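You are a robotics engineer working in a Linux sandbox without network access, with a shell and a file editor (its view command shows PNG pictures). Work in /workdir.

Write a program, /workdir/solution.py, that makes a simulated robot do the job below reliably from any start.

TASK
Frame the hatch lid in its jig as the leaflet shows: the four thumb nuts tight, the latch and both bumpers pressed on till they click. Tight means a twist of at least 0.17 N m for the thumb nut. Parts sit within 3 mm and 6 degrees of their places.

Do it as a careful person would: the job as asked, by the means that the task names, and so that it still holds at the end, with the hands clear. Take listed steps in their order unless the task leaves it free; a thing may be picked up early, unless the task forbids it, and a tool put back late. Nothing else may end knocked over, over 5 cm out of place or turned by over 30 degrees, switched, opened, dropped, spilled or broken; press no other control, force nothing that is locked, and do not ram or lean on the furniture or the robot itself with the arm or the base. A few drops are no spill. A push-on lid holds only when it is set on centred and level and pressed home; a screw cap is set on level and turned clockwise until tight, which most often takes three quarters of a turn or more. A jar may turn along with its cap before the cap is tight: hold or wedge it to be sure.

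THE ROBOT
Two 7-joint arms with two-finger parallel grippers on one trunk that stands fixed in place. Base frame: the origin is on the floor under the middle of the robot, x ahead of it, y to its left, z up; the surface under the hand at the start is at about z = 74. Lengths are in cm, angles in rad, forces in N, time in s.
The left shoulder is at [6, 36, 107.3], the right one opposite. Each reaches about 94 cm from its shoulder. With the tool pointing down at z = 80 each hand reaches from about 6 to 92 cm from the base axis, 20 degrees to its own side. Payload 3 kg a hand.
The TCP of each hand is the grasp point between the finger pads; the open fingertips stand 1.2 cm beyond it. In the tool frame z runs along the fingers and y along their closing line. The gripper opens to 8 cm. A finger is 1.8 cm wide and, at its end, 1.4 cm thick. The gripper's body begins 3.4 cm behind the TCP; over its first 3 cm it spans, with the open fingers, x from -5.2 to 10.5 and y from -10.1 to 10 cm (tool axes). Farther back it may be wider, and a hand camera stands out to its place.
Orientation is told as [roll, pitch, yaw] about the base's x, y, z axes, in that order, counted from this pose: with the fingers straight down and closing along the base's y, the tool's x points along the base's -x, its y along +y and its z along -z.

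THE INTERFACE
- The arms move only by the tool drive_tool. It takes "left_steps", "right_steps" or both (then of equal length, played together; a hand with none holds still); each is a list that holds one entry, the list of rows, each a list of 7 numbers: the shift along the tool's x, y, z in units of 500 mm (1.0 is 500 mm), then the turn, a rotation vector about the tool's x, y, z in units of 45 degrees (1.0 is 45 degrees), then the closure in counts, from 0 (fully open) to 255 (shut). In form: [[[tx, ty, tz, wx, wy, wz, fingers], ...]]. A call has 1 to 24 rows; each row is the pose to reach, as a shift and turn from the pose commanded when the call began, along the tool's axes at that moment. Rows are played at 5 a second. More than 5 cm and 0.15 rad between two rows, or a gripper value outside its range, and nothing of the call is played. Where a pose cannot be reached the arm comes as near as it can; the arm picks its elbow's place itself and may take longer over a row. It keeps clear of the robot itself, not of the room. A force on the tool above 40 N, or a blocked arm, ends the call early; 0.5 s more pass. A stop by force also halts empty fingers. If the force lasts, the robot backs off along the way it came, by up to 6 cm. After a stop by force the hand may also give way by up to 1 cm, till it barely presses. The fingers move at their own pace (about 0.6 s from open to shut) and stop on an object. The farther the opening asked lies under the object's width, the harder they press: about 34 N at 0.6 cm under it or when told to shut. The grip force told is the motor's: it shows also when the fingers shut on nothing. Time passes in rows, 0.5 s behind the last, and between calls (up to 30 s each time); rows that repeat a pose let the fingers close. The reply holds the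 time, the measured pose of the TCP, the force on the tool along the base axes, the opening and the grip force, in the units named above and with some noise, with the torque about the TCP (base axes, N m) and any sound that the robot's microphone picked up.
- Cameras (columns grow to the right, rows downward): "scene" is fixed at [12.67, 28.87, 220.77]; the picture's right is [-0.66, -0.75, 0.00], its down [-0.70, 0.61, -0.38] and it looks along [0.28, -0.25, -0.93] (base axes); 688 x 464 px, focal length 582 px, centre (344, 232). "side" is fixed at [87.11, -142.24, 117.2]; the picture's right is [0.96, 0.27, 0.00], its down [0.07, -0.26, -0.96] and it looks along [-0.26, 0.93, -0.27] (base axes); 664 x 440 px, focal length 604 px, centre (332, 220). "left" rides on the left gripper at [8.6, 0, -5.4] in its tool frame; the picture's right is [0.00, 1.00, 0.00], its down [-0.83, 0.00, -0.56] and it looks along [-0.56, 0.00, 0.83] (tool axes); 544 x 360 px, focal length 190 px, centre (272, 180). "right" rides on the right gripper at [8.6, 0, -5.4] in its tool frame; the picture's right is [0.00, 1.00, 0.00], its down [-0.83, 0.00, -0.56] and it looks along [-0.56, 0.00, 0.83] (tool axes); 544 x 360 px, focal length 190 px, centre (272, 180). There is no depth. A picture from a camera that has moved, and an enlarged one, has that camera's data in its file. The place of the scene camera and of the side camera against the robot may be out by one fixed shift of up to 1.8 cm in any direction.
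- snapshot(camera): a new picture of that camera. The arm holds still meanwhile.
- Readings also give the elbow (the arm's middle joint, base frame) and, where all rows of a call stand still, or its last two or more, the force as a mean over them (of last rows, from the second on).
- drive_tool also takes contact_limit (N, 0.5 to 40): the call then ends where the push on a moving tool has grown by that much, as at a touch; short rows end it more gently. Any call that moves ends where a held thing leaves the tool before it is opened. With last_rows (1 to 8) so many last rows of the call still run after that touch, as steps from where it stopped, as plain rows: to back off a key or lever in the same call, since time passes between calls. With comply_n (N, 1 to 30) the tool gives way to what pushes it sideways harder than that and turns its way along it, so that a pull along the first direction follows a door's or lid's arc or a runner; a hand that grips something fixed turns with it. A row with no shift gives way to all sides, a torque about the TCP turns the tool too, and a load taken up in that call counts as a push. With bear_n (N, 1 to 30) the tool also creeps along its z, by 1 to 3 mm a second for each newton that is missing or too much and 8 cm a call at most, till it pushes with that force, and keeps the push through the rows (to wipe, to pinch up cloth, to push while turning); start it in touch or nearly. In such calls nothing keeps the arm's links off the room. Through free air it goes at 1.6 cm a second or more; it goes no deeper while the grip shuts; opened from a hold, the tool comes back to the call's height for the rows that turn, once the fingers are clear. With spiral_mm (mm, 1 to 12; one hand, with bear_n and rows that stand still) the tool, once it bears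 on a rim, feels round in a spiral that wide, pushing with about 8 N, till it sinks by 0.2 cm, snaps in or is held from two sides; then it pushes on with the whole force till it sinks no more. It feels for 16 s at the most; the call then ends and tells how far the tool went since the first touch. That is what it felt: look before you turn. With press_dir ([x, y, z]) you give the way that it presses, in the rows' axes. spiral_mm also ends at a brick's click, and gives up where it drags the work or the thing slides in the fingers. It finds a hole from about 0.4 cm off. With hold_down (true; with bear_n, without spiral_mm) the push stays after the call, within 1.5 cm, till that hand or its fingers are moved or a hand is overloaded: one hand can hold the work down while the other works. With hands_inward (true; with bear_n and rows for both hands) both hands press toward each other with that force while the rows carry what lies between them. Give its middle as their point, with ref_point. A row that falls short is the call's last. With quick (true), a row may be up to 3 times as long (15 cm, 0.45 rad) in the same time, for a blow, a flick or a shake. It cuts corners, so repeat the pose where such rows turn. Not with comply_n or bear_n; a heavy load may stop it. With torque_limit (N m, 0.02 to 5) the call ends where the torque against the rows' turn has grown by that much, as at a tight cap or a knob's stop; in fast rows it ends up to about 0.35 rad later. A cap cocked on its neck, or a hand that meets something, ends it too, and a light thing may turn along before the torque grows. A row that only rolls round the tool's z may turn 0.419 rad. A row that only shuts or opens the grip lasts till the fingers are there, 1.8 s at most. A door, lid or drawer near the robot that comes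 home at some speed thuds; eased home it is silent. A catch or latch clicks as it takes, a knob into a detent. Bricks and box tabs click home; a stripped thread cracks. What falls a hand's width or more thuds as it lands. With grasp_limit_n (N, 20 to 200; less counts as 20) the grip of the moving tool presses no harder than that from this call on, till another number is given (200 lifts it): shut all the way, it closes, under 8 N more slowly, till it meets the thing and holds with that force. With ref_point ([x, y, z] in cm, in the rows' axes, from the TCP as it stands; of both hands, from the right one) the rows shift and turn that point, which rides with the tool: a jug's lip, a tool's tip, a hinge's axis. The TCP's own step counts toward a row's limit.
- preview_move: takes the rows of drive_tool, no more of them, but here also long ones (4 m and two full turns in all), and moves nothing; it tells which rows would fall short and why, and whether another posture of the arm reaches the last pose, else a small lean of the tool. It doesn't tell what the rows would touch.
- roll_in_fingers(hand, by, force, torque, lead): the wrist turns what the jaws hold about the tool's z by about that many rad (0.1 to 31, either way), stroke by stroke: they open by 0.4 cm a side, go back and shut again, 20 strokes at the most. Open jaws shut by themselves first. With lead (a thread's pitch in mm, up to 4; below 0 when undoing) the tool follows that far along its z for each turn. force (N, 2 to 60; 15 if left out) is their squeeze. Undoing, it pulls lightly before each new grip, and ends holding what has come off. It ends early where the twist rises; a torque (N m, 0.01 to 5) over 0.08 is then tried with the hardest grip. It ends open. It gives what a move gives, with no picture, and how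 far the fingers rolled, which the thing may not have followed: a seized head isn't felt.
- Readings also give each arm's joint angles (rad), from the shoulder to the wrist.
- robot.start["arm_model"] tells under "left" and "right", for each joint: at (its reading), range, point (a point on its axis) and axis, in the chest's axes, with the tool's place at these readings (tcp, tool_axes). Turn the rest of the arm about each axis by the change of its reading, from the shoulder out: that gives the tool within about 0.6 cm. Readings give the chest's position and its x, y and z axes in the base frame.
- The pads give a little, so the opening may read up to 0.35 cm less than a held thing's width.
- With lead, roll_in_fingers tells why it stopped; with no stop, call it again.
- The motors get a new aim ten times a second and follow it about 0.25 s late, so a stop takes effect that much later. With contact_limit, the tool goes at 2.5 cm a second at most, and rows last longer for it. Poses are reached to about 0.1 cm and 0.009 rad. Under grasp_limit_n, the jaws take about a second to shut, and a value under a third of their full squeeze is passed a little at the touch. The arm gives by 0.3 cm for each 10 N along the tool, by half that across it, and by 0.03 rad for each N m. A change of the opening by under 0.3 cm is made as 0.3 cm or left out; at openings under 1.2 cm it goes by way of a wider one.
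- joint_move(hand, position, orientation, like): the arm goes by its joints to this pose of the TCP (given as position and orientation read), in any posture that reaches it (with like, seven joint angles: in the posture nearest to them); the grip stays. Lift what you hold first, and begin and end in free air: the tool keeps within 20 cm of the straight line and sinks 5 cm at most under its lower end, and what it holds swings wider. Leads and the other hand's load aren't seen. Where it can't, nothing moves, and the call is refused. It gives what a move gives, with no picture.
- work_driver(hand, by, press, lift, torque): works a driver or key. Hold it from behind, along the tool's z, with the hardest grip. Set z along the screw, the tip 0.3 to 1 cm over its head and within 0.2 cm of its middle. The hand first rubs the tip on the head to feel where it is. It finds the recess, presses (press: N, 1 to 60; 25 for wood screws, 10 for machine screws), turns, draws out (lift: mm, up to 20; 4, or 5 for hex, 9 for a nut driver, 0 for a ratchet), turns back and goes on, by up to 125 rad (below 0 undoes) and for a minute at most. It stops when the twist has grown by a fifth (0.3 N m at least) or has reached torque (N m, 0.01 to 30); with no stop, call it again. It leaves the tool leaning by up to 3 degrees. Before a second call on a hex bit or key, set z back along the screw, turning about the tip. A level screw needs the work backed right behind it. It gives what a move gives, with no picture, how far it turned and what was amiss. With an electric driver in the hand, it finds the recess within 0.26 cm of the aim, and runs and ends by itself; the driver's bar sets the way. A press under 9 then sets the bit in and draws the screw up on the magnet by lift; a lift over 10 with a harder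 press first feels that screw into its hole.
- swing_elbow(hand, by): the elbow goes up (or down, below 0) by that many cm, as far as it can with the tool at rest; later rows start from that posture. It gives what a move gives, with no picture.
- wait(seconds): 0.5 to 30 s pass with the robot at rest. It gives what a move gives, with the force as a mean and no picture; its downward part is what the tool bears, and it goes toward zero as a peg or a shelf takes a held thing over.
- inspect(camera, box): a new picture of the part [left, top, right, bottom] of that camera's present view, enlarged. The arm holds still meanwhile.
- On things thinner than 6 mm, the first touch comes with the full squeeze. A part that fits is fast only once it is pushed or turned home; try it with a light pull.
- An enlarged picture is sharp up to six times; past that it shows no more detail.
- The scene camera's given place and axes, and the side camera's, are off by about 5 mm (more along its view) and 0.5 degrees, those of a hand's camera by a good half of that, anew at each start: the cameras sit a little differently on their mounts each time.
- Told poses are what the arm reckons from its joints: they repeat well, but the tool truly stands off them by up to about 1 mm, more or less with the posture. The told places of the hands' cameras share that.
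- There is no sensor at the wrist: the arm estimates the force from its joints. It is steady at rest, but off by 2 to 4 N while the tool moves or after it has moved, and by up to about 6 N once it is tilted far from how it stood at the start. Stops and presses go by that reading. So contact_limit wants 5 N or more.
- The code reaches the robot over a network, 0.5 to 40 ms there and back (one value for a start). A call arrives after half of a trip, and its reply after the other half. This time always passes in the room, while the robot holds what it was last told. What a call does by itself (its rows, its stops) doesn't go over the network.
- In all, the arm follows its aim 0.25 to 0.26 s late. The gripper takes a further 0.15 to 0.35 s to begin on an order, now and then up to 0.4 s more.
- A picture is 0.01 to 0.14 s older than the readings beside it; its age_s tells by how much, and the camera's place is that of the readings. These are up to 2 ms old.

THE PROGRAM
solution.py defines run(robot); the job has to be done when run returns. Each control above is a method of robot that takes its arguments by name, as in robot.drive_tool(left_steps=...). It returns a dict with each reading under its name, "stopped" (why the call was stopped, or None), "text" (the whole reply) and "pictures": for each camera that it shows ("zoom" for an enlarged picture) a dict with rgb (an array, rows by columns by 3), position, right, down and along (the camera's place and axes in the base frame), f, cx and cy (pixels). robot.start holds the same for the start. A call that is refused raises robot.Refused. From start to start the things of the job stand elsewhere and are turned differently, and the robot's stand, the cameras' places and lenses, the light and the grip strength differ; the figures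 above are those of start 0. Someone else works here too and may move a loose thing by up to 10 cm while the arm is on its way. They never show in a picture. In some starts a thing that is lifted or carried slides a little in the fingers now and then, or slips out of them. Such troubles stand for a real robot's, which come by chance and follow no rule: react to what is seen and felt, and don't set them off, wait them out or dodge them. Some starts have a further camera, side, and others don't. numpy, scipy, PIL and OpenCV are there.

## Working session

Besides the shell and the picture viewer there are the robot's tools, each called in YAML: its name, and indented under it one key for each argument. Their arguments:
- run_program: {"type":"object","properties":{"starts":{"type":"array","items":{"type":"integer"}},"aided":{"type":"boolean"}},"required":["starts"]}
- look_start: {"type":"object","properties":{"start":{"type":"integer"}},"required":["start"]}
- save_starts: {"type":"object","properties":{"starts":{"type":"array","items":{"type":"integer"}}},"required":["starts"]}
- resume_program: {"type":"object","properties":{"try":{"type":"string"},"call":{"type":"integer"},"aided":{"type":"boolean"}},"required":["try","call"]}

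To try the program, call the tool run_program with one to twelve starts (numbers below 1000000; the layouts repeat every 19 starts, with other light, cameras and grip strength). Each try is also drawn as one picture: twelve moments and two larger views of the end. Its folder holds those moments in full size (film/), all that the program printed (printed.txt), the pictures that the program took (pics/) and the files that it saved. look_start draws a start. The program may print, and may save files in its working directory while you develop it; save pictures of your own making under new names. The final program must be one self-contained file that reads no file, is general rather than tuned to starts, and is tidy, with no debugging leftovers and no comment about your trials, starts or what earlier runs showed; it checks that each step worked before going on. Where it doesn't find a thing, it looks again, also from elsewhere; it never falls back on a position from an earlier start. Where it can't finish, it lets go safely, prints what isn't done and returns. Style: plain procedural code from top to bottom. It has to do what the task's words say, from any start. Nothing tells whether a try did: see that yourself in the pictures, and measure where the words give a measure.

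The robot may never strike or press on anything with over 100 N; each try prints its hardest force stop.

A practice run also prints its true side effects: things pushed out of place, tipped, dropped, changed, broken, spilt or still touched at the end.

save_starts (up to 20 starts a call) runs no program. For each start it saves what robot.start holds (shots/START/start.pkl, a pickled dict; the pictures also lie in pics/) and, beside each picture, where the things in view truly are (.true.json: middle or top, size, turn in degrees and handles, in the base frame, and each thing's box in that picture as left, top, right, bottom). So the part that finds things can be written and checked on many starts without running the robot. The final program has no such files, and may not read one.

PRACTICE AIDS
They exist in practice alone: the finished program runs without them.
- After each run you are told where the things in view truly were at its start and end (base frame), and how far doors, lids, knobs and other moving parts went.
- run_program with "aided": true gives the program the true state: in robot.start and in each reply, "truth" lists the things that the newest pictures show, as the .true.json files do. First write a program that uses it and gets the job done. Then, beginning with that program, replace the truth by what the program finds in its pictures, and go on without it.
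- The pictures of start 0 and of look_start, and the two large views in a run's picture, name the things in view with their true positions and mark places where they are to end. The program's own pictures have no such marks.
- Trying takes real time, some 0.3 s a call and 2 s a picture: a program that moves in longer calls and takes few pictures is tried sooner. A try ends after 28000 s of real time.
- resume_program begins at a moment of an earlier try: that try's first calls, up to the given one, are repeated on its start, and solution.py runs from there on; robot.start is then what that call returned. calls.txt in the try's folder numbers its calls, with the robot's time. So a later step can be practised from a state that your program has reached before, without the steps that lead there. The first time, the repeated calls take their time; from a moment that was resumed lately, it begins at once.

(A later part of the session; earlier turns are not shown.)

```bash
cd /workdir && cat src/10_head.py src/20_build.py src/25_shapes.py src/30_fit.py
```

```text
"""Frames the hatch lid in its jig, in the order of the leaflet.

The hand cameras do all the seeing: edge models of the parts and of the lid are
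fitted to their pictures, on the table, in the fingers and in place.
Lengths are in cm, angles in rad, forces in N. A pose is a 4 x 4 matrix.
"""
import itertools

import cv2
import numpy as np
from scipy import ndimage
from scipy.optimize import least_squares
from scipy.spatial import ConvexHull
from scipy.spatial.transform import Rotation

PI = np.pi


# ------------------------------------------------------------------ poses

def frame(x=0.0, y=0.0, z=0.0, yaw=0.0):
    c, s = np.cos(yaw), np.sin(yaw)
    return np.array([[c, -s, 0, x], [s, c, 0, y], [0, 0, 1, z], [0, 0, 0, 1.0]])


def nudge(step):
    """The pose that shifts by step[:3] and turns by the rotation vector step[3:]."""
    pose = np.eye(4)
    pose[:3, :3] = Rotation.from_rotvec(np.array(step[3:6], float)).as_matrix()
    pose[:3, 3] = step[:3]
    return pose


def inverse(pose):
    out = np.eye(4)
    out[:3, :3] = pose[:3, :3].T
    out[:3, 3] = -pose[:3, :3].T @ pose[:3, 3]
    return out


def between(a, b):
    """The shift and the turn that lead from pose a to pose b, in a's axes."""
    step = inverse(a) @ b
    return np.r_[step[:3, 3], Rotation.from_matrix(step[:3, :3]).as_rotvec()]


def apply(pose, points):
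    return np.asarray(points, float) @ pose[:3, :3].T + pose[:3, 3]


def heading(pose):
    return np.arctan2(pose[1, 0], pose[0, 0])


def wrap(angle):
    return (angle + PI) % (2 * PI) - PI


def length(vector):
    return float(np.linalg.norm(vector))


# ------------------------------------------------------------------ edge models

def new_shape():
    """Edge points with their directions, round posts, and the convex solids that hide them."""
    return dict(points=np.zeros((0, 3)), along=np.zeros((0, 3)), posts=[], solids=[], corners=[])


def add_line(shape, a, b, step=0.25):
    a, b = np.array(a, float), np.array(b, float)
    count = max(2, int(length(b - a) / step))
    share = (np.arange(count) + 1.0)[:, None] / (count + 1)
    shape["points"] = np.r_[shape["points"], a + share * (b - a)]
    shape["along"] = np.r_[shape["along"], np.tile((b - a) / length(b - a), (count, 1))]


def add_outline(shape, outline, z, step=0.25):
    for a, b in zip(outline, outline[1:] + outline[:1]):
        add_line(shape, (*a, z), (*b, z), step)


def add_ring(shape, x, y, z, radius, count=20):
    turn = (np.arange(count) + 0.5) * 2 * PI / count
    c, s, zero = np.cos(turn), np.sin(turn), np.zeros(count)
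    shape["points"] = np.r_[shape["points"], np.c_[x + radius * c, y + radius * s, zero + z]]
    shape["along"] = np.r_[shape["along"], np.c_[-s, c, zero]]


def add_solid(shape, corners):
    corners = np.array(corners, float)
    planes = ConvexHull(corners).equations
    shape["solids"].append(planes[np.unique(planes.round(4) + 0.0, axis=0, return_index=True)[1]])
    shape["corners"].append(corners)


def add_prism(shape, outline, z0, z1):
    add_solid(shape, [(x, y, z) for x, y in outline for z in (z0, z1)])


def add_post(shape, x, y, z0, z1, r0, r1):
    turn = np.arange(12) * PI / 6
    add_solid(shape, [(x + r * np.cos(t), y + r * np.sin(t), z) for t in turn for z, r in ((z0, r0), (z1, r1))])
    shape["posts"].append((x, y, z0, z1, r0, r1))


def add_shape(shape, other, pose):
    """Adds another shape that stands upright at pose."""
    shape["points"] = np.r_[shape["points"], apply(pose, other["points"])]
    shape["along"] = np.r_[shape["along"], other["along"] @ pose[:3, :3].T]
    shape["solids"] += [planes @ inverse(pose) for planes in other["solids"]]
    shape["corners"] += [apply(pose, corners) for corners in other["corners"]]
    for x, y, z0, z1, r0, r1 in other["posts"]:
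        x, y, z = apply(pose, (x, y, 0))
        shape["posts"].append((x, y, z + z0, z + z1, r0, r1))
    return shape


def rectangle(x0, x1, y0, y1):
    return [(x0, y0), (x1, y0), (x1, y1), (x0, y1)]


# ------------------------------------------------------------------ the parts and the lid
# A part's frame has its origin on its underside, at its middle or its corner hole.

TUBE = 1.27      # side of the square tube
PLATE = 0.25     # thickness of the hinge strip and the gussets
HOLE = 0.31      # radius of the drilled holes
LID_TOP = 0.9    # height of the lid's sheet over the table
CORNER_HOLES = [(0, 0), (3.6, 0), (0, 3.6)]


def tube_shape(size, hole_at):
    shape, outline = new_shape(), rectangle(-size / 2, size / 2, -TUBE / 2, TUBE / 2)
    add_prism(shape, outline, 0, TUBE)
    add_outline(shape, outline, TUBE)
    add_outline(shape, outline, 0, 0.5)
    for x in (-hole_at, hole_at):
        add_ring(shape, x, 0, TUBE, HOLE)
    for x in (-size / 2, size / 2):
        for y in (-TUBE / 2, TUBE / 2):
            add_line(shape, (x, y, 0), (x, y, TUBE))
    return dict(shape, face=outline, face_z=TUBE, holes=[(-hole_at, 0), (hole_at, 0)])


def bracket_shape():
    shape, k, end = new_shape(), TUBE / 2, 6.0 - TUBE / 2
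    outline = [(-k, -k), (end, -k), (end, k), (k, k), (k, end), (-k, end)]
    add_prism(shape, rectangle(-k, end, -k, k), 0, TUBE)
    add_prism(shape, rectangle(-k, k, -k, end), 0, TUBE)
    add_outline(shape, outline, TUBE)
    add_outline(shape, outline, 0, 0.5)
    for x, y in CORNER_HOLES:
        add_ring(shape, x, y, TUBE, HOLE)
    for x, y in outline:
        add_line(shape, (x, y, 0), (x, y, TUBE))
    return dict(shape, face=outline, face_z=TUBE, holes=CORNER_HOLES)


def plate_shape(outline, holes, tab, tab_foot, tab_top):
    """A drilled plate with an upright tab: a gusset or the hinge."""
    shape = new_shape()
    add_prism(shape, outline, 0, PLATE)
    add_outline(shape, outline, PLATE, 0.3)
    for x, y in holes:
        add_ring(shape, x, y, PLATE, HOLE)
    add_prism(shape, tab, 0, tab_top)
    add_outline(shape, tab, tab_top, 0.4)
    for x, y in tab:
        add_line(shape, (x, y, tab_foot), (x, y, tab_top))
    return dict(shape, face=outline, face_z=PLATE, holes=holes)


def gusset_shape():
    tab = [((out - along) / 2 ** 0.5, (out + along) / 2 ** 0.5) for out, along in rectangle(4.05, 4.25, -2.5, 2.5)]
    outline = [(-0.8, -0.8), (5.8, -0.8), (5.8, 0.2), (0.2, 5.8), (-0.8, 5.8)]
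    return plate_shape(outline, CORNER_HOLES, tab, PLATE, 1.3)


def hinge_shape():
    holes = [(0, y) for y in (-12.9, -9.3, 9.3, 12.9)]
    shape = plate_shape(rectangle(-0.9, 0.9, -13.8, 13.8), holes, rectangle(0.95, 1.15, -8, 8), 0.6, 2.6)
    add_prism(shape, rectangle(0.8, 1.3, -8, 8), 0, 0.55)
    return shape


def circle(radius):
    return [(radius * np.cos(t), radius * np.sin(t)) for t in np.arange(16) * PI / 8]


def nut_shape():
    shape = new_shape()
    add_post(shape, 0, 0, 0, 1.0, 0.6, 0.6)
    add_post(shape, 0, 0, 1.0, 1.66, 1.24, 1.24)
    for z, radius, count in ((0, 0.6, 20), (1.0, 1.24, 24), (1.77, 1.11, 40), (1.77, HOLE, 24)):
        add_ring(shape, 0, 0, z, radius, count)
    return dict(shape, face=circle(1.2), face_z=1.77, holes=[(0, 0)])


def bumper_shape():
    shape = new_shape()
    for z0, z1, r0, r1 in ((0, 0.7, 0.82, 0.82), (0.7, 1.23, 0.82, 0.78), (1.23, 1.45, 0.78, 0.6)):
        add_post(shape, 0, 0, z0, z1, r0, r1)
    add_ring(shape, 0, 0, 0, 0.82, 40)
    add_ring(shape, 0, 0, 1.45, 0.6, 24)
    return dict(shape, face=circle(0.88), face_z=0.7, holes=[(0, 0)])


def latch_shape():
    shape, body = new_shape(), rectangle(-1.7, 1.7, -2, 2)
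    plate, tongue = rectangle(-0.6, 1.0, -1.1, 1.1), rectangle(-3.57, -1.75, -0.67, 0.67)
    add_prism(shape, body, 0, 2.68)
    add_outline(shape, body, 0, 0.2)
    for x, y in body:
        add_line(shape, (x, y, 0), (x, y, 0.75), 0.2)
    add_outline(shape, rectangle(-1.63, 1.63, -1.93, 1.93), 2.69, 0.4)
    add_prism(shape, plate, 2.68, 2.8)
    add_outline(shape, plate, 2.8, 0.12)
    add_prism(shape, tongue, 1.5, 2.24)
    add_outline(shape, tongue, 2.24, 0.3)
    face = [(1.7, -2), (1.7, 2), (-1.7, 2), (-1.7, 0.7), (-3.6, 0.7), (-3.6, -0.7), (-1.7, -0.7), (-1.7, -2)]
    return dict(shape, face=face, face_z=2.0, holes=[(0, -1.1), (0, 1.1)])


def lid_shape():
    """The sheet with its pins; x points to the hinge side, and z counts from the sheet's top."""
    shape, outline = new_shape(), rectangle(-9.89, 9.89, -13.89, 13.89)
    add_prism(shape, outline, -LID_TOP, 0)
    add_outline(shape, outline, 0, 0.3)
    pins = [(-5.8, y, 0.8) for y in (-1.1, 1.1)]
    for a, b in itertools.product((-1, 1), repeat=2):
        pins += [(8.9 * a, 12.9 * b, 2.58), (8.9 * a, 9.3 * b, 1.8), (5.3 * a, 12.9 * b, 1.8),
                 (8.9 * a, 5.0 * b, 2.0 if a < 0 else 1.15), (2.0 * a, 12.9 * b, 1.15), (6.0 * a, 4.5 * b, 1.15)]
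    for x, y, top in pins:
        radius, tip = (0.295, 0.2) if top > 2.5 else (0.255, 0.122)
        add_post(shape, x, y, 0, top - 0.19, radius, radius)
        add_post(shape, x, y, top - 0.19, top, radius, tip)
        add_ring(shape, x, y, top, tip, 8)
        add_ring(shape, x, y, 0, radius, 10)
    return dict(shape, face=outline, face_z=0.0, pins=np.array(pins))


def jig_shape():
    """The wooden blocks round the lid's corners, in the lid's frame."""
    shape = new_shape()
    for a, b in itertools.product((-1, 1), repeat=2):
        add_prism(shape, rectangle(9.9 * a, 11.5 * a, 9.0 * b, 15.5 * b), -LID_TOP, 0.1)
        add_prism(shape, rectangle(5.0 * a, 11.5 * a, 13.9 * b, 15.5 * b), -LID_TOP, 0.1)
    return shape


def leaflet_shape():
    """The leaflet on its easel; the origin is the middle of its foot, and it leans back along x."""
    shape, back, half, top = new_shape(), 15.5, 21.4, 27.3
    add_line(shape, (0, -half, 0.2), (0, half, 0.2), 0.5)
    for y in (-half, half):
        add_line(shape, (0, y, 0.2), (back, y, top), 0.3)
    for x in np.arange(0, back, 0.5):
        shape["corners"].append(np.array([(*at, (x + 0.5) * top / back) for at in rectangle(x, back + 3, -half, half)]))
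    return shape


def hand_shape(opening):
    """The fingers and the front of the gripper's body, in the tool's frame."""
    shape = new_shape()
    for side in (-1, 1):
        tip = ((-0.02, 1.25), (1.45, 1.25), (-0.02, -1.0), (2.0, -1.0))
        shank = ((0.2, -0.8), (2.3, -0.2), (0.6, -3.6), (4.0, -3.6))
        for half, section in ((1.0, tip), (1.25, shank)):
            add_solid(shape, [(x, side * (opening / 2 + y), z) for x in (-half, half) for y, z in section])
    add_prism(shape, rectangle(-3, 3, -10, 10), -6, -3.3)
    return shape


LID, JIG, LEAFLET = lid_shape(), jig_shape(), leaflet_shape()
SHAPES = {"bracket": bracket_shape(), "short tube": tube_shape(6.9, 2.0), "long tube": tube_shape(14.9, 5.0),
          "rib": tube_shape(16.2, 6.0), "hinge": hinge_shape(), "gusset": gusset_shape(), "nut": nut_shape(),
          "latch": latch_shape(), "bumper": bumper_shape()}


# ------------------------------------------------------------------ fitting a model to pictures

def project(view, points):
    """Pixels and depths of points in a view."""
    local = apply(inverse(view["camera"]), points)
    depth = np.maximum(local[..., 2], 0.1)
    return view["centre"] + view["f"] * local[..., :2] / depth[..., None], depth


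def outline_points(shape, eye):
    """The shape's edge points and directions, with the flanks of its posts as seen from eye."""
    points, along = [shape["points"]], [shape["along"]]
    for x, y, z0, z1, r0, r1 in shape["posts"]:
        slope = (r1 - r0) / (z1 - z0)
        lean = (r0 + slope * (eye[2] - z0)) / max(np.hypot(eye[0] - x, eye[1] - y), 0.01)
        count = int(np.clip((z1 - z0) / 0.12, 2, 12))
        share = (np.arange(count) + 0.5)[:, None] / count
        for side in (-1, 1) if abs(lean) < 0.95 else ():
            turn = np.arctan2(eye[1] - y, eye[0] - x) + side * np.arccos(lean)
            a = np.array([x + r0 * np.cos(turn), y + r0 * np.sin(turn), z0])
            b = np.array([x + r1 * np.cos(turn), y + r1 * np.sin(turn), z1])
            points.append(a + share * (b - a))
            along.append(np.tile((b - a) / length(b - a), (count, 1)))
    return np.concatenate(points), np.concatenate(along)


def hidden(points, eye, things, inset=0.012):
    """Which points lie behind a solid of things, a list of (shape, pose), as seen from eye."""
    out = np.zeros(len(points), bool)
    for shape, pose in things:
        back = inverse(pose)
        start, end = apply(back, points), apply(back, eye)
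        for planes in shape["solids"]:
            a = start @ planes[:, :3].T + planes[:, 3] + inset
            b = planes[:, :3] @ end + planes[:, 3] + inset
            cross = a / np.where(np.abs(a - b) < 1e-9, 1e-9, a - b)
            enter = np.where(a > 0, np.where(b > 0, 2.0, cross), 0.0).max(1)
            leave = np.where((a <= 0) & (b > 0), cross, 1.0).min(1)
            out |= enter < leave
    return out


def tones(view):
    """Log brightness and two colour ratios of the picture, lightly smoothed."""
    if "tones" not in view:
        r, g, b = cv2.split(np.log(cv2.GaussianBlur(view["rgb"].astype(np.float32), (0, 0), 0.8) + 12))
        view["tones"] = cv2.merge([(r + g + b) / 3, 0.9 * (r - b), 0.9 * (g - (r + b) / 2)])
    return view["tones"]


def find_edges(view, shape, pose, reach, things):
    """Looks across each visible edge point for steps in the picture, up to reach cm either way."""
    eye = view["camera"][:3, 3]
    own, along = outline_points(shape, apply(inverse(pose), eye))
    points = apply(pose, own)
    pixel, depth = project(view, points)
    tangent = project(view, apply(pose, own + 0.01 * along))[0] - pixel
    scale = view["f"] / depth
    stretch = np.linalg.norm(tangent, axis=1) + 1e-9
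    height, width = view["rgb"].shape[:2]
    keep = np.flatnonzero((pixel > 4).all(1) & (pixel < (width - 4, height - 4)).all(1) & (stretch > 0.002 * scale))
    keep = keep[~hidden(points[keep], eye, [(shape, pose)] + list(things) + view["hand"])]
    if len(keep) < 4:
        return None
    own, points, pixel, scale = own[keep], points[keep], pixel[keep], scale[keep]
    tangent = tangent[keep] / stretch[keep, None]
    normal = np.c_[-tangent[:, 1], tangent[:, 0]]
    span = int(np.clip(reach * np.median(scale), 5, 70)) + 2
    across = np.arange(-span, span + 1)
    strips = []
    for aside in (-1.5, 0.0, 1.5):
        at = (pixel[:, None] + across[:, None] * normal[:, None] + aside * tangent[:, None] - 0.5).astype(np.float32)
        strips.append(cv2.remap(tones(view), at, None, cv2.INTER_LINEAR, borderMode=cv2.BORDER_REPLICATE))
    mean = sum(strips) / 3
    step = np.linalg.norm(mean[:, 2:] - mean[:, :-2], axis=2) / 2
    askew = np.linalg.norm(strips[2] - strips[0], axis=2)[:, 1:-1] / 3
    before, here, after = step[:, :-2], step[:, 1:-1], step[:, 2:]
    clean = np.maximum(here - askew[:, 1:-1], 0) * ((here >= before) & (here > after))
    offset = across[2:-2] + np.clip(0.5 * (before - after) / np.minimum(before - 2 * here + after, -1e-9), -0.5, 0.5)
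    local = apply(inverse(view["camera"]), points)
    gain = scale[:, None] * np.c_[normal, -(normal * local[:, :2]).sum(1) / local[:, 2]]
    gain_own = gain @ view["camera"][:3, :3].T @ pose[:3, :3]
    return dict(strength=clean ** 2 / (clean ** 2 + 0.018 ** 2), offset=offset, scale=scale, pixel=pixel,
                slopes=np.c_[gain_own, np.cross(own, gain_own)])


def best_guess(edges, guesses, blur):
    """The row of guesses (pose steps) that lays most edge points on steps in the pictures."""
    score = np.zeros(len(guesses))
    for found in edges:
        sigma = max(1.0, blur * np.median(found["scale"]))
        size = found["strength"].shape[1]
        near = np.exp(-0.5 * (np.arange(-int(2.5 * sigma), int(2.5 * sigma) + 1) / sigma) ** 2)
        likely = np.exp(ndimage.grey_dilation(np.log(found["strength"] + 1e-3), structure=np.log(near)[None]))
        likely = np.pad(likely, ((0, 0), (1, 1)))
        rows = np.arange(0, len(likely), 1 + len(likely) // 400)
        column = np.rint(guesses @ found["slopes"][rows].T + size // 2 + 1).astype(int)
        score += likely[rows, np.clip(column, 0, size + 1)].sum(1) * len(likely) / len(rows)
    return guesses[np.argmax(score)]


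def match(found, step, blur):
    """For each edge point, the likeliest step in the picture: its offset, its weight and the tolerance."""
    sigma = np.hypot(0.7, blur * found["scale"])
    miss = found["offset"] - (found["slopes"] @ step)[:, None]
    likely = found["strength"] * np.exp(-0.5 * (miss / sigma[:, None]) ** 2)
    pick = np.arange(len(likely)), likely.argmax(1)
    return found["offset"][pick], likely[pick], sigma


def fit(shape, pose, views, search, free, things=()):
    """Fits a shape to the views; gives its pose, the share of its edges that were found, and their number.

    search: how far the pose may be out along its six ways; free: how far each may give in the fine fit.
    """
    radius = np.linalg.norm(shape["points"], axis=1).mean()
    lever = np.array([1, 1, 1, radius, radius, radius])
    wide, give, total = np.array(search, float) * lever, np.maximum(free, 1e-7), np.zeros(6)
    for stage in range(3):
        reach = max(length(wide), 0.15) * 1.1 if stage == 0 else 0.15
        edges = [found for view in views for found in [find_edges(view, shape, pose, reach, things)] if found]
        if not edges:
            return pose, 0.0, 0
        step, blur = np.zeros(6), 0.04
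        if stage == 0 and wide.any():
            blur = max(0.04, (np.prod(2 * wide[wide > 0]) / 3000) ** (1 / np.count_nonzero(wide)) * 0.7)
            ticks = [np.linspace(-w, w, 2 * int(np.ceil(0.7 * w / blur)) + 1) for w in wide]
            step = best_guess(edges, np.array(list(itertools.product(*ticks))) / lever, blur)
            total -= step
        for blur in np.geomspace(blur, 0.015, 5):
            normal, target = np.diag(give ** -2.0), -total / give ** 2
            for found in edges:
                offset, weight, sigma = match(found, step, blur)
                weighted = found["slopes"].T * (weight / sigma ** 2 / 4)
                normal, target = normal + weighted @ found["slopes"], target + weighted @ offset
            step = np.linalg.solve(normal, target)
        total += step
        pose = pose @ nudge(step)
    weights = np.concatenate([match(found, step, 0.025)[1] for found in edges])
    return pose, float(weights.mean()), len(weights)
```

```bash
cd /workdir && cat src/40_motion.py src/50_map.py
```

```text
# ------------------------------------------------------------------ the arms

HANDS = ("left", "right")
SIDE = {"left": 1, "right": -1}
DOWN = np.diag([-1.0, 1.0, -1.0, 1.0])
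TIP = 1.2                 # from the TCP to the fingertips
STRETCH = (24.0, 70.9)    # least and most distance from the shoulder to the wrist
TURN = 2.6                # most turn of the wrist from the middle of its range
state = {}


class Trouble(Exception):
    """A step did not work out."""


def call(control, **arguments):
    """Works a control of the robot and keeps its readings."""
    reply = getattr(state["robot"], control)(**arguments)
    state["readings"].update({name: value for name, value in reply.items() if name != "pictures"})
    return reply


def reading(hand, name):
    return np.array(state["readings"][f"{hand}_{name}"], float)


def tool_at(x, y, z, yaw=0.0, pitch=0.0, roll=0.0):
    pose = frame(x, y, z)
    pose[:3, :3] = Rotation.from_euler("xyz", (roll, pitch, yaw)).as_matrix()
    return pose @ DOWN


def tool(hand):
    return tool_at(*reading(hand, "position"), *reading(hand, "orientation")[::-1])


def raised(pose, height):
    return frame(z=height) @ pose


def posture(hand, poses):
    """For tool poses: the distance from the shoulder to the wrist, and the wrist's turn from its middle."""
    axis = poses[..., :3, 2]
    flange = poses[..., :3, 3] - state["shoulder"][hand] - 20.7 * axis
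    out = flange * (1, 1, 0)
    out = out - axis * (out * axis).sum(-1, keepdims=True)
    out = out / np.linalg.norm(out, axis=-1, keepdims=True)
    turn = SIDE[hand] * PI / 4 - np.arctan2((out * poses[..., :3, 1]).sum(-1), -(out * poses[..., :3, 0]).sum(-1))
    return np.linalg.norm(flange - 8.8 * out, axis=-1), wrap(turn)


def to_polar(hand, pose):
    """A tool pose as radius, azimuth and height about the shoulder, and turn, pitch and roll of the wrist."""
    x, y = pose[:2, 3] - state["shoulder"][hand][:2]
    roll, pitch, yaw = Rotation.from_matrix((pose @ DOWN)[:3, :3]).as_euler("xyz")
    azimuth = np.arctan2(y, x)
    return np.array([np.hypot(x, y), azimuth, pose[2, 3], wrap(yaw - azimuth + SIDE[hand] * PI / 4), pitch, roll])


def from_polar(hand, polar):
    radius, azimuth, z, turn, pitch, roll = polar
    x, y = state["shoulder"][hand][:2] + radius * np.array([np.cos(azimuth), np.sin(azimuth)])
    return tool_at(x, y, z, turn + azimuth - SIDE[hand] * PI / 4, pitch, roll)


def within_reach(hand, pose):
    """The pose, drawn toward the shoulder or pushed away from it until the arm reaches it with ease."""
    for _ in range(3):
        stretch = posture(hand, pose)[0]
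        pose = from_polar(hand, to_polar(hand, pose) + [np.clip(stretch, STRETCH[0], STRETCH[1] - 1.5) - stretch, 0, 0, 0, 0, 0])
    return pose


def arc(hand, start, goal):
    """Poses that swing round the shoulder from start to goal."""
    a, b = to_polar(hand, start), to_polar(hand, goal)
    count = int(max(length(goal[:3, 3] - start[:3, 3]) / 2, length(b[3:] - a[3:]) / 0.1)) + 2
    return [within_reach(hand, from_polar(hand, polar)) for polar in np.linspace(a, b, count)[1:-1]]


def paced(poses, pace):
    """Rows along the way through the poses, at most pace cm apart, easing in and out."""
    steps = [between(a, b) for a, b in zip(poses, poses[1:])]
    ends = np.cumsum([0] + [max(length(step[:3]) / pace, length(step[3:]) / min(0.125, 0.04 * pace), 1e-6) for step in steps])
    weights = np.ones(int(np.ceil(ends[-1])))
    if len(weights) > 2:
        weights = np.r_[0.5, weights[1:], 0.5]
    places = np.interp(np.cumsum(weights) / weights.sum() * ends[-1], ends, np.arange(len(ends)))
    return [poses[i] @ nudge(steps[i] * (place - i)) for place in places for i in [min(int(place), len(steps) - 1)]]


def play(hand, poses, **options):
    """Drives the tool through the poses, a row each; gives the last reply.

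    Rows count from the commanded pose, round which the joints stick a little; state["aim"] follows it.
    """
    unit = np.array([50, 50, 50, PI / 4, PI / 4, PI / 4])
    for first in range(0, len(poses), 24):
        chunk = poses[first:first + 24]
        rows = [[*map(float, between(state["aim"][hand], pose) / unit), state["closure"][hand]] for pose in chunk]
        reply = call("drive_tool", **{f"{hand}_steps": [rows]}, **options)
        miss = between(chunk[-1], tool(hand))
        off = reply["stopped"] or "bear_n" in options or length(miss[:3]) > 0.18 or length(miss[3:]) > 0.02
        state["aim"][hand] = tool(hand) if off else chunk[-1] @ nudge(0.35 * miss)
        if hand in state["held"] and not holds(hand, state["held"][hand]["kind"]):
            part = state["held"].pop(hand)
            part["pose"] = tool(hand) @ part["in_hand"]
            raise Trouble(f"the {part['kind']} slipped out of the fingers")
        if reply["stopped"]:
            break
    return reply


def move(hand, *goals, pace=4.0, **options):
    return play(hand, paced([state["aim"][hand], *goals], pace), **options)


def settle(hand, goal, points, tolerance):
    """Creeps up on the goal until the points, which ride with the tool, are over their places; gives the miss."""
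    for attempt in range(9):
        miss = np.linalg.norm((apply(tool(hand), points) - apply(goal, points)) * (1, 1, 0.3), axis=1).max()
        if miss < tolerance * (1 + 0.12 * attempt) or attempt == 8:
            return miss
        move(hand, goal, pace=1.5)


def choose_opening(hand, opening):
    """Sets the opening that the next rows ask for."""
    state["closure"][hand] = float(np.clip(255 * (1 - opening / 8), 0, 255))


def set_fingers(hand, opening):
    choose_opening(hand, opening)
    play(hand, [state["aim"][hand]])


def width(hand):
    return float(reading(hand, "gripper_width"))


def holds(hand, kind):
    return width(hand) > 0.3 * PINCHES[kind][0]


# ------------------------------------------------------------------ the hand cameras

def camera_pose(picture):
    pose = np.eye(4)
    pose[:3, :3] = Rotation.from_matrix(np.array([picture["right"], picture["down"], picture["along"]]).T).as_matrix()
    pose[:3, 3] = picture["position"]
    return pose


def take(hand, box):
    """An enlarged picture of a box of the hand's camera, as a view with the camera's corrected pose."""
    picture = call("inspect", camera=hand, box=[float(edge) for edge in box])["pictures"]["zoom"]
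    told = camera_pose(picture)
    return dict(rgb=picture["rgb"], f=picture["f"], centre=np.array([picture["cx"], picture["cy"]]),
                camera=told @ state["mount_error"][hand], hand=[(hand_shape(width(hand)), tool(hand))])


def views_of(hand, points, zoom=1.0):
    """Views that cover the points, enlarged at least zoom times."""
    lens = state["lens"][hand]
    size = lens["size"]
    pixel, depth = project(dict(lens, camera=tool(hand) @ state["mount"][hand] @ state["mount_error"][hand]), points)
    pixel = np.clip(pixel[depth > 1], 0, size)
    if not len(pixel):
        return []
    low, extent = pixel.min(0), np.ptp(pixel, axis=0) + 1
    tiles = np.ceil(extent / size * zoom - 0.1).clip(1).astype(int)
    box = size * np.clip((extent / tiles / size).max() * 1.06, 1 / 6, 1)
    views = []
    for tile in itertools.product(*map(range, tiles)):
        corner = np.clip(low + (np.array(tile) + 0.5) * extent / tiles - box / 2, 0, size - box)
        views.append(take(hand, [*corner, *(corner + box)]))
    return views


def begin(robot):
    start = robot.start
    state.update(robot=robot, readings={name: value for name, value in start.items() if name != "pictures"},
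                 aim={}, closure={}, shoulder={}, mount={}, mount_error={}, lens={}, held={},
                 table=74.0, lid=None, leaflet=None, parts=[], bare=np.zeros(MAP_SIZE, bool))
    for hand in HANDS:
        picture = start["pictures"][hand] if hand in start["pictures"] else call("snapshot", camera=hand)["pictures"][hand]
        state["aim"][hand], state["closure"][hand] = tool(hand), 0.0
        state["shoulder"][hand] = np.array(start["chest position"]) + start["arm_model"][hand]["point"][1]
        state["mount"][hand] = inverse(tool(hand)) @ camera_pose(picture)
        state["mount_error"][hand] = np.eye(4)
        state["lens"][hand] = dict(f=picture["f"], centre=np.array([picture["cx"], picture["cy"]]),
                                   size=np.array(picture["rgb"].shape[1::-1], float))

# ------------------------------------------------------------------ finding things on the table

CELL = 0.25      # side of a cell of the table maps
SYMMETRY = {"short tube": 2, "long tube": 2, "rib": 2, "nut": 0, "bumper": 0}    # like turns; 0: round


def hand_mask(view):
    """1 where the picture is free of the hand."""
    free = np.ones(view["rgb"].shape[:2], np.uint8)
    for shape, pose in view["hand"]:
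        for corners in shape["corners"]:
            hull = cv2.convexHull(np.clip(project(view, apply(pose, corners))[0], -9000, 9000).astype(np.int32))
            cv2.fillConvexPoly(free, hull, 0)
    return cv2.erode(free, np.ones((5, 5)), borderValue=0)


def table_map(views, area, z):
    """Lays views from one place on the level plane at z, over the area (x0, x1, y0, y1).

    Gives for each cell how wood-coloured it is, how much it stands out as a small thing, and whether it was seen.
    """
    x, y = np.meshgrid(np.arange(area[0], area[1], CELL), np.arange(area[2], area[3], CELL), indexing="ij")
    points = np.dstack([x, y, np.full(x.shape, z)])
    warmth, glare, count = np.zeros((3,) + x.shape, np.float32)
    for view in views:
        pixel = (project(view, points)[0] - 0.5).astype(np.float32)
        seen = cv2.remap(hand_mask(view), pixel, None, cv2.INTER_NEAREST) > 0
        if seen.any():
            tone = cv2.remap(tones(view), pixel, None, cv2.INTER_LINEAR, borderMode=cv2.BORDER_REFLECT)
            usual = cv2.medianBlur((tone[..., 0] * 44).astype(np.uint8), 33) / 44
            warmth, glare, count = warmth + seen * tone[..., 1], glare + seen * (tone[..., 0] - usual), count + seen
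    warmth, glare = (np.float32(layer / np.maximum(count, 1)) for layer in (warmth, glare))
    wood = cv2.morphologyEx(warmth, cv2.MORPH_CLOSE, cv2.getStructuringElement(cv2.MORPH_ELLIPSE, (25, 25)))
    stands_out = np.clip((wood - warmth + 0.5 * np.maximum(glare - 0.1, 0) - 0.07) / 0.16, 0, 1) * (count > 0)
    return warmth, np.float32(stands_out), count > 0


def stencil(outline, yaw, margin=0.0, radius=0.0):
    """The turned outline, grown by margin, as a square picture round its origin that spans at least radius."""
    corners = np.array(outline) @ frame(yaw=yaw)[:2, :2].T
    half = int(max(np.linalg.norm(corners, axis=1).max() + 3.5, radius) / CELL)
    out = np.zeros((2 * half + 1,) * 2, np.uint8)
    cv2.fillPoly(out, [np.rint((corners[:, ::-1] / CELL + half) * 16).astype(np.int32)], 1, shift=4)
    return np.float32(ndimage.distance_transform_edt(out == 0) * CELL <= margin) if margin else np.float32(out)


def slide(layer, kernel):
    return cv2.filter2D(layer, -1, kernel, borderType=cv2.BORDER_CONSTANT)


def spots(stands_out, kind):
    """Cells and turns at which the kind's outline fits things that stand out, each with the area that it explains."""
    outline, turns = SHAPES[kind]["face"], SYMMETRY.get(kind, 1)
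    size = np.ptp(outline, axis=0).max()
    yaws = np.arange(0, 2 * PI / turns, min(0.9 / size, 0.2)) if turns else [0.0]
    best, best_yaw = np.full(stands_out.shape, -1.0, np.float32), np.zeros(stands_out.shape)
    for yaw in yaws:
        inner = stencil(outline, yaw)
        score = slide(stands_out, (inner - (stencil(outline, yaw, 1.2) - stencil(outline, yaw, 0.4))) / inner.sum())
        best, best_yaw = np.maximum(best, score), np.where(score > best, yaw, best_yaw)
    peaks = np.argwhere((best > 0.3) & (best == ndimage.maximum_filter(best, 9)))
    return [((best[i, j] - 0.3) * inner.sum(), i, j, best_yaw[i, j]) for i, j in peaks]


def footprint(kind, pose):
    """Points that cover the part's outline, on the table."""
    inner = stencil(SHAPES[kind]["face"], 0.0)
    return apply(pose, np.c_[(np.argwhere(inner[::2, ::2] > 0) * 2 - len(inner) // 2) * CELL, [0] * int(inner[::2, ::2].sum())])[:, :2]


def gap(a, b):
    """The least distance between two sets of points."""
    return float(np.linalg.norm(a[:, None] - b[None], axis=2).min())


def fit_flat(kind, pose, views, things=()):
    """Fits a part that lies flat near the pose, and tries it turned round where its outline leaves doubt."""
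    turn = 0.9 / np.ptp(SHAPES[kind]["face"], axis=0).max() if SYMMETRY.get(kind, 1) else 0
    yaws = {"hinge": (0, PI), "latch": (0, PI / 2, PI, -PI / 2)}.get(kind, (0,))
    return max((fit(SHAPES[kind], pose @ frame(yaw=yaw), views, (0.7, 0.7, 0, 0, 0, turn), (1, 1, 0.04, 0, 0, turn), things)
                for yaw in yaws), key=lambda found: found[1])


def find_parts(views, area, kinds):
    """The parts that lie on the table in the area, as seen in views from one place."""
    table, eye = state["table"], views[0]["camera"][:3, 3]
    stands_out = table_map(views, area, table + 1.0)[1]
    guesses = []
    for kind in kinds:
        for explained, i, j, yaw in spots(stands_out, kind):
            seen_at = np.array([area[0] + i * CELL, area[2] + j * CELL]) - eye[:2]
            x, y = eye[:2] + seen_at * (eye[2] - table - SHAPES[kind]["face_z"]) / (eye[2] - table - 1.0)
            guesses.append((explained, kind, frame(x, y, table, yaw)))
    parts, sure = [], []
    for explained, kind, pose in sorted(guesses, key=lambda guess: -guess[0]):
        points = footprint(kind, pose)
        if any(explained < 0.6 * more and gap(points, other) < 0.3 for more, other in sure):
            continue
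        pose, share, count = fit_flat(kind, pose, views)
        if share > (0.34 if kind == "nut" else 0.45) and count > 30:
            parts.append(dict(kind=kind, pose=pose, share=share, merit=(share - 0.33) * explained ** 0.5))
            if share > 0.6:
                sure.append((explained, points))
    return distinct(parts)


def distinct(parts):
    """Of parts that overlap, the best one."""
    kept = []
    for part in sorted(parts, key=lambda part: -part["merit"]):
        points = footprint(part["kind"], part["pose"])
        if all(gap(points, footprint(other["kind"], other["pose"])) > 0.4 for other in kept):
            kept.append(part)
    return kept


def find_lid(views, area):
    """The pose of the lid, a grey sheet amid the wood, and the share of its edges that were found."""
    warmth, _, seen = table_map(views, area, state["table"] + LID_TOP)
    warmth = np.float32(np.where(seen, warmth, np.median(warmth[seen])))
    best = (-1.0, None)
    for yaw in np.arange(-PI / 2, PI / 2, 0.06):
        inner = stencil(LID["face"], yaw)
        band = stencil(LID["face"], yaw, 2.5) - inner
        rim = inner - cv2.erode(inner, np.ones((17, 17)))
        score = slide(warmth, band / band.sum() - rim / rim.sum())
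        i, j = np.unravel_index(score.argmax(), score.shape)
        if score[i, j] > best[0]:
            best = (score[i, j], frame(area[0] + i * CELL, area[2] + j * CELL, state["table"] + LID_TOP, yaw))
    return fit(LID, best[1], views, (0.7, 0.7, 1.0, 0, 0, 0.04), (1, 1, 1, 0, 0, 0.1))[:2]



def find_leaflet(views, lid):
    """The pose of the leaflet, whose white foot stands on the wood behind the lid; None if it isn't seen."""
    area = (lid[0, 3] + 8, lid[0, 3] + 50, lid[1, 3] - 50, lid[1, 3] + 50)
    warmth, _, seen = table_map(views, area, state["table"])
    warmth = np.float32(np.where(seen, warmth - np.percentile(warmth[seen], 80), -0.1))
    best = (0.12, None)
    for yaw in np.arange(-0.7, 0.7, 0.025):
        sheet, front, back = (stencil(outline, yaw, radius=30) for outline in (
            rectangle(0.3, 3, -21, 21), rectangle(-2.5, 2, -25, 25), rectangle(-0.3, 3, -22.5, 22.5)))
        band = np.maximum(front - back, 0)
        score = slide(warmth, band / band.sum() - sheet / sheet.sum())
        i, j = np.unravel_index(score.argmax(), score.shape)
        if score[i, j] > best[0]:
            best = (score[i, j], frame(area[0] + i * CELL, area[2] + j * CELL, state["table"], yaw))
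    if best[1] is not None:
        return fit(LEAFLET, best[1], views, (0, 2, 0, 0, 0, 0), (0, 1, 0, 0, 0, 0))[0]
```

```bash
cd /workdir && cat src/55_room.py src/60_survey.py
```

```text
# ------------------------------------------------------------------ keeping clear

MAP_CORNER = np.array([0.0, -100.0])
MAP_SIZE = (520, 800)


def cells(points):
    """The index of points in the maps of the whole table."""
    index = np.clip(np.rint((points[..., :2] - MAP_CORNER) / CELL).astype(int), 0, np.array(MAP_SIZE) - 1)
    return index[..., 0], index[..., 1]


def disc(radius):
    return cv2.getStructuringElement(cv2.MORPH_ELLIPSE, (2 * int(radius / CELL) + 1,) * 2)


def standing(skip=None):
    """The parts that are not in a hand, as (shape, pose)."""
    return [(SHAPES[part["kind"]], part["pose"]) for part in state["parts"]
            if part is not skip and all(part is not held for held in state["held"].values())]


def height_maps(skip=None):
    """The height of all that is known to stand on the table: as it is, grown a little, and grown more."""
    things = standing(skip) + [(LID, state["lid"]), (JIG, state["lid"]), (LEAFLET, state["leaflet"])]
    solids = [apply(pose, corners) for shape, pose in things if pose is not None for corners in shape["corners"]]
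    top = np.full(MAP_SIZE, state["table"], np.float32)
    for corners in sorted(solids, key=lambda corners: corners[:, 2].max()):
        hull = cv2.convexHull(np.rint((corners[:, :2] - MAP_CORNER)[:, ::-1] / CELL * 16).astype(np.int32))
        cv2.fillConvexPoly(top, hull, float(corners[:, 2].max()), shift=4)
    return top, cv2.dilate(top, disc(0.5)), cv2.dilate(top, disc(1.0))


def grid(x0, x1, y0, y1, z, step):
    xs, ys = (np.linspace(a, b, int(np.ceil(abs(b - a) / step)) + 1) for a, b in ((x0, x1), (y0, y1)))
    return np.array([(x, y, z) for x in xs for y in ys])


def finger_points(opening):
    """Points on the fingers, in the tool's frame."""
    layers = ((TIP, 0, 1.4), (0.2, 1.65, 1.65), (-1.0, 2.1, 2.1), (-2.2, 3.1, 3.1))
    one = np.concatenate([grid(-0.9, 0.9, opening / 2 + a, opening / 2 + b, z, 0.36) for z, a, b in layers])
    return np.r_[one, one * (1, -1, 1)]


BODY_POINTS = np.concatenate([grid(-3.3, 3.3, -10.2, 10.2, -3.4, 1.7), grid(-5.2, -5.2, -6, 6, -3.4, 1.5),
                              grid(5, 10.8, -2.2, 2.2, -4.2, 1.5)]
                             + [[(7 * x, 7 * y, z) for x, y in circle(1)] for z in (-10, -16, -22)])


def clearance(top, poses, points):
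    """For each pose, how far its lowest point stays over the height map."""
    world = points @ np.swapaxes(poses[..., :3, :3], -1, -2) + poses[..., None, :3, 3]
    return (world[..., 2] - top[cells(world)]).min(-1)


def effort(hand, poses, opening, maps):
    """How awkward each tool pose is for the arm; endless where it can't get there or the hand has no room."""
    stretch, turn = posture(hand, poses)
    spare = TURN - np.abs(turn) - 0.7 * np.hypot(poses[..., 0, 2], poses[..., 1, 2])
    across = -SIDE[hand] * poses[..., 1, 3]
    cost = 0.25 * np.maximum(stretch - 66, 0) + 1.5 * np.maximum(0.5 - spare, 0) + 0.04 * np.maximum(across, 0)
    good = (stretch > STRETCH[0]) & (stretch < STRETCH[1]) & (spare > 0) & (across < 0.6 * poses[..., 0, 3] - 6)
    fingers, chosen = finger_points(opening), poses[good]
    cost[good] += np.where((clearance(maps[0], chosen, fingers) > 0.05) & (clearance(maps[2], chosen, BODY_POINTS) > 0.4),
                           1.5 * (clearance(maps[1], chosen, fingers) < 0.05), np.inf)
    return np.where(good, cost, np.inf)


def travel(hand, goal):
    """Takes the tool to the goal, no higher over all that stands on the table than it has to go."""
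    other = HANDS[1 - HANDS.index(hand)]
    if length(tool(other)[:3, 3] - parking(other)[:3, 3]) > 3 and not np.allclose(goal, parking(hand)):
        travel(other, parking(other))
    start, top = tool(hand), height_maps()[2]
    points = np.r_[finger_points(width(hand)), finger_points(8 - state["closure"][hand] * 8 / 255), BODY_POINTS]
    if hand in state["held"]:
        part = state["held"][hand]
        points = np.r_[points, apply(part["in_hand"], SHAPES[part["kind"]]["points"])]
    way = [start, *arc(hand, start, goal), goal]
    heights = np.array([pose[2, 3] for pose in way])
    least = heights + 0.6 - clearance(top, np.array(way), points)
    least = ndimage.grey_dilation(least, structure=-1.5 * np.abs(np.arange(-12, 13)).clip(1) + 1.5, mode="nearest")
    way = [raised(pose, lift) for pose, lift in zip(way, np.maximum(least - heights, 0))]
    reply = move(hand, *way, goal, pace=3.0 if hand in state["held"] else 4.2)
    if reply["stopped"] or length(tool(hand)[:3, 3] - goal[:3, 3]) > 1.5:
        raise Trouble(f"the {hand} arm was held up on its way")


def parking(hand):
    return tool_at(38, 40 * SIDE[hand], state["table"] + 28)


# ------------------------------------------------------------------ looking round

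def look_down(hand, x, y, height, pitch, area, yaw=0.0):
    """Brings the camera over a place, or as near as it gets; gives views of the area."""
    pose = tool_at(x, y, state["table"] + height, yaw, pitch)
    pose[:3, 3] -= pose[:3, :3] @ state["mount"][hand][:3, 3]
    choose_opening(hand, 8)
    travel(hand, within_reach(hand, pose))
    return views_of(hand, grid(*area, state["table"], 5), 2.6)


def locate_lid():
    """Finds the lid, and with it the table's height."""
    for hand, x, y in (("left", 56, 6), ("left", 42, 6), ("right", 64, -8), ("right", 50, -25), ("left", 50, 30)):
        area = (x - 18, x + 32, y - 32, y + 32)
        views = look_down(hand, x, y, 40, 0.2, area)
        guess = state["table"]
        for state["table"] in guess + np.array([0.0, -2, 2, -4, 4]):
            pose, share = find_lid(views, area)
            if share > 0.48:
                state.update(lid=pose, table=pose[2, 3] - LID_TOP)
                return
        state["table"] = guess
    raise Trouble("the lid was not found")


def aimed_at(hand, point, turn, pitch, distance):
    """The tool pose at which the camera looks at the point from that distance."""
    pose = from_polar(hand, [*to_polar(hand, tool_at(*point))[:3], turn, pitch, 0])
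    pose[:3, 3] = point - pose[:3, :3] @ apply(state["mount"][hand], (0, 0, distance))
    return pose


def calibrate(hand):
    """Finds how the camera truly sits on the hand, from the lid as seen from several sides."""
    lid, sights, maps = state["lid"], [], height_maps()
    for number, turn in enumerate(SIDE[hand] * np.array([2.1, 1.0, -0.2, -1.2, -2.1])):
        poses = np.array([aimed_at(hand, lid[:3, 3], turn, pitch, 24) for pitch in (0.3, 0.15, 0, -0.3)[::(-1) ** number]])
        for pose in poses[np.isfinite(effort(hand, poses, 8, maps))][:1]:
            travel(hand, pose)
            views = views_of(hand, apply(lid, LID["points"]), 2.6)
            seen, share, _ = fit(LID, lid, views, (0.7, 0.7, 0.7, 0, 0, 0), (1, 1, 1, 0.05, 0.05, 0.05))
            if share > 0.4:
                sights.append((views[0]["camera"], seen))
    if len(sights) < 3:
        raise Trouble(f"the {hand} camera did not make out the lid")

    def misses(steps):
        out = [between(lid @ nudge(steps[:6]), camera @ nudge(steps[6:]) @ inverse(camera) @ seen) for camera, seen in sights]
        return np.r_[np.ravel(out * np.array([1, 1, 1, 10, 10, 10])), steps[3:5] * 10, steps[6:] * (0.1, 0.1, 0.1, 5, 5, 5)]

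    steps = least_squares(misses, np.zeros(12), loss="soft_l1", f_scale=0.05).x
    lid = lid @ nudge(steps[:6])
    state["mount_error"][hand] = state["mount_error"][hand] @ nudge(steps[6:])
    state.update(lid=frame(*lid[:3, 3], heading(lid)), table=lid[2, 3] - LID_TOP)


def off_limits(part):
    """Whether the part would lie in the jig or in the leaflet."""
    points = np.c_[footprint(part["kind"], part["pose"]), np.zeros(len(footprint(part["kind"], part["pose"])))]
    inside = (np.abs(apply(inverse(state["lid"]), points)[:, :2]) < (10.3, 14.3)).all(1)
    if state["leaflet"] is not None:
        x, y, _ = apply(inverse(state["leaflet"]), points).T
        inside |= (x > -0.2) & (np.abs(y) < 21)
    return inside.mean() > 0.2


def scan(hand, x, y, height, pitch, area, yaw=0.0):
    """Looks at an area of the table, and notes the loose parts and the bare wood there."""
    views = look_down(hand, x, y, height, pitch, area, yaw)
    if state["leaflet"] is None and abs(y - state["lid"][1, 3]) < 10 and area[1] > state["lid"][0, 3] + 30:
        state["leaflet"] = find_leaflet(views, state["lid"])
    warmth, stands_out, seen = table_map(views, area, state["table"])
    wood = seen & (stands_out < 0.5) & (warmth > np.percentile(warmth[seen], 80) - 0.2)
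    places = np.moveaxis(np.indices(wood.shape), 0, -1) * CELL + (area[0], area[2])
    state["bare"][cells(places[wood])] = True
    fitted = [part for part in state["parts"] if "slot" in part]
    loose = [part for part in state["parts"] if "slot" not in part] + find_parts(views, area, SHAPES)
    state["parts"] = fitted + distinct([part for part in loose if not off_limits(part)])


def survey(hand, shift=0.0):
    """Scans the hand's side of the table; a shift gives other places to look from."""
    x, y = state["lid"][:2, 3]
    middle = (0,) if hand == "left" else ()
    for aside in middle + (35 * SIDE[hand],):
        stations = ((x + 1 - shift, 0.05, (x - 6, x + 36)), (x - 12 + shift, 0.3, (x - 28, x + 8)))
        for ahead, pitch, span in stations[::-1 if aside and middle else 1]:
            scan(hand, ahead, y + aside + shift * SIDE[hand], 39 - shift, pitch, (*span, y + aside - 30, y + aside + 30))
```

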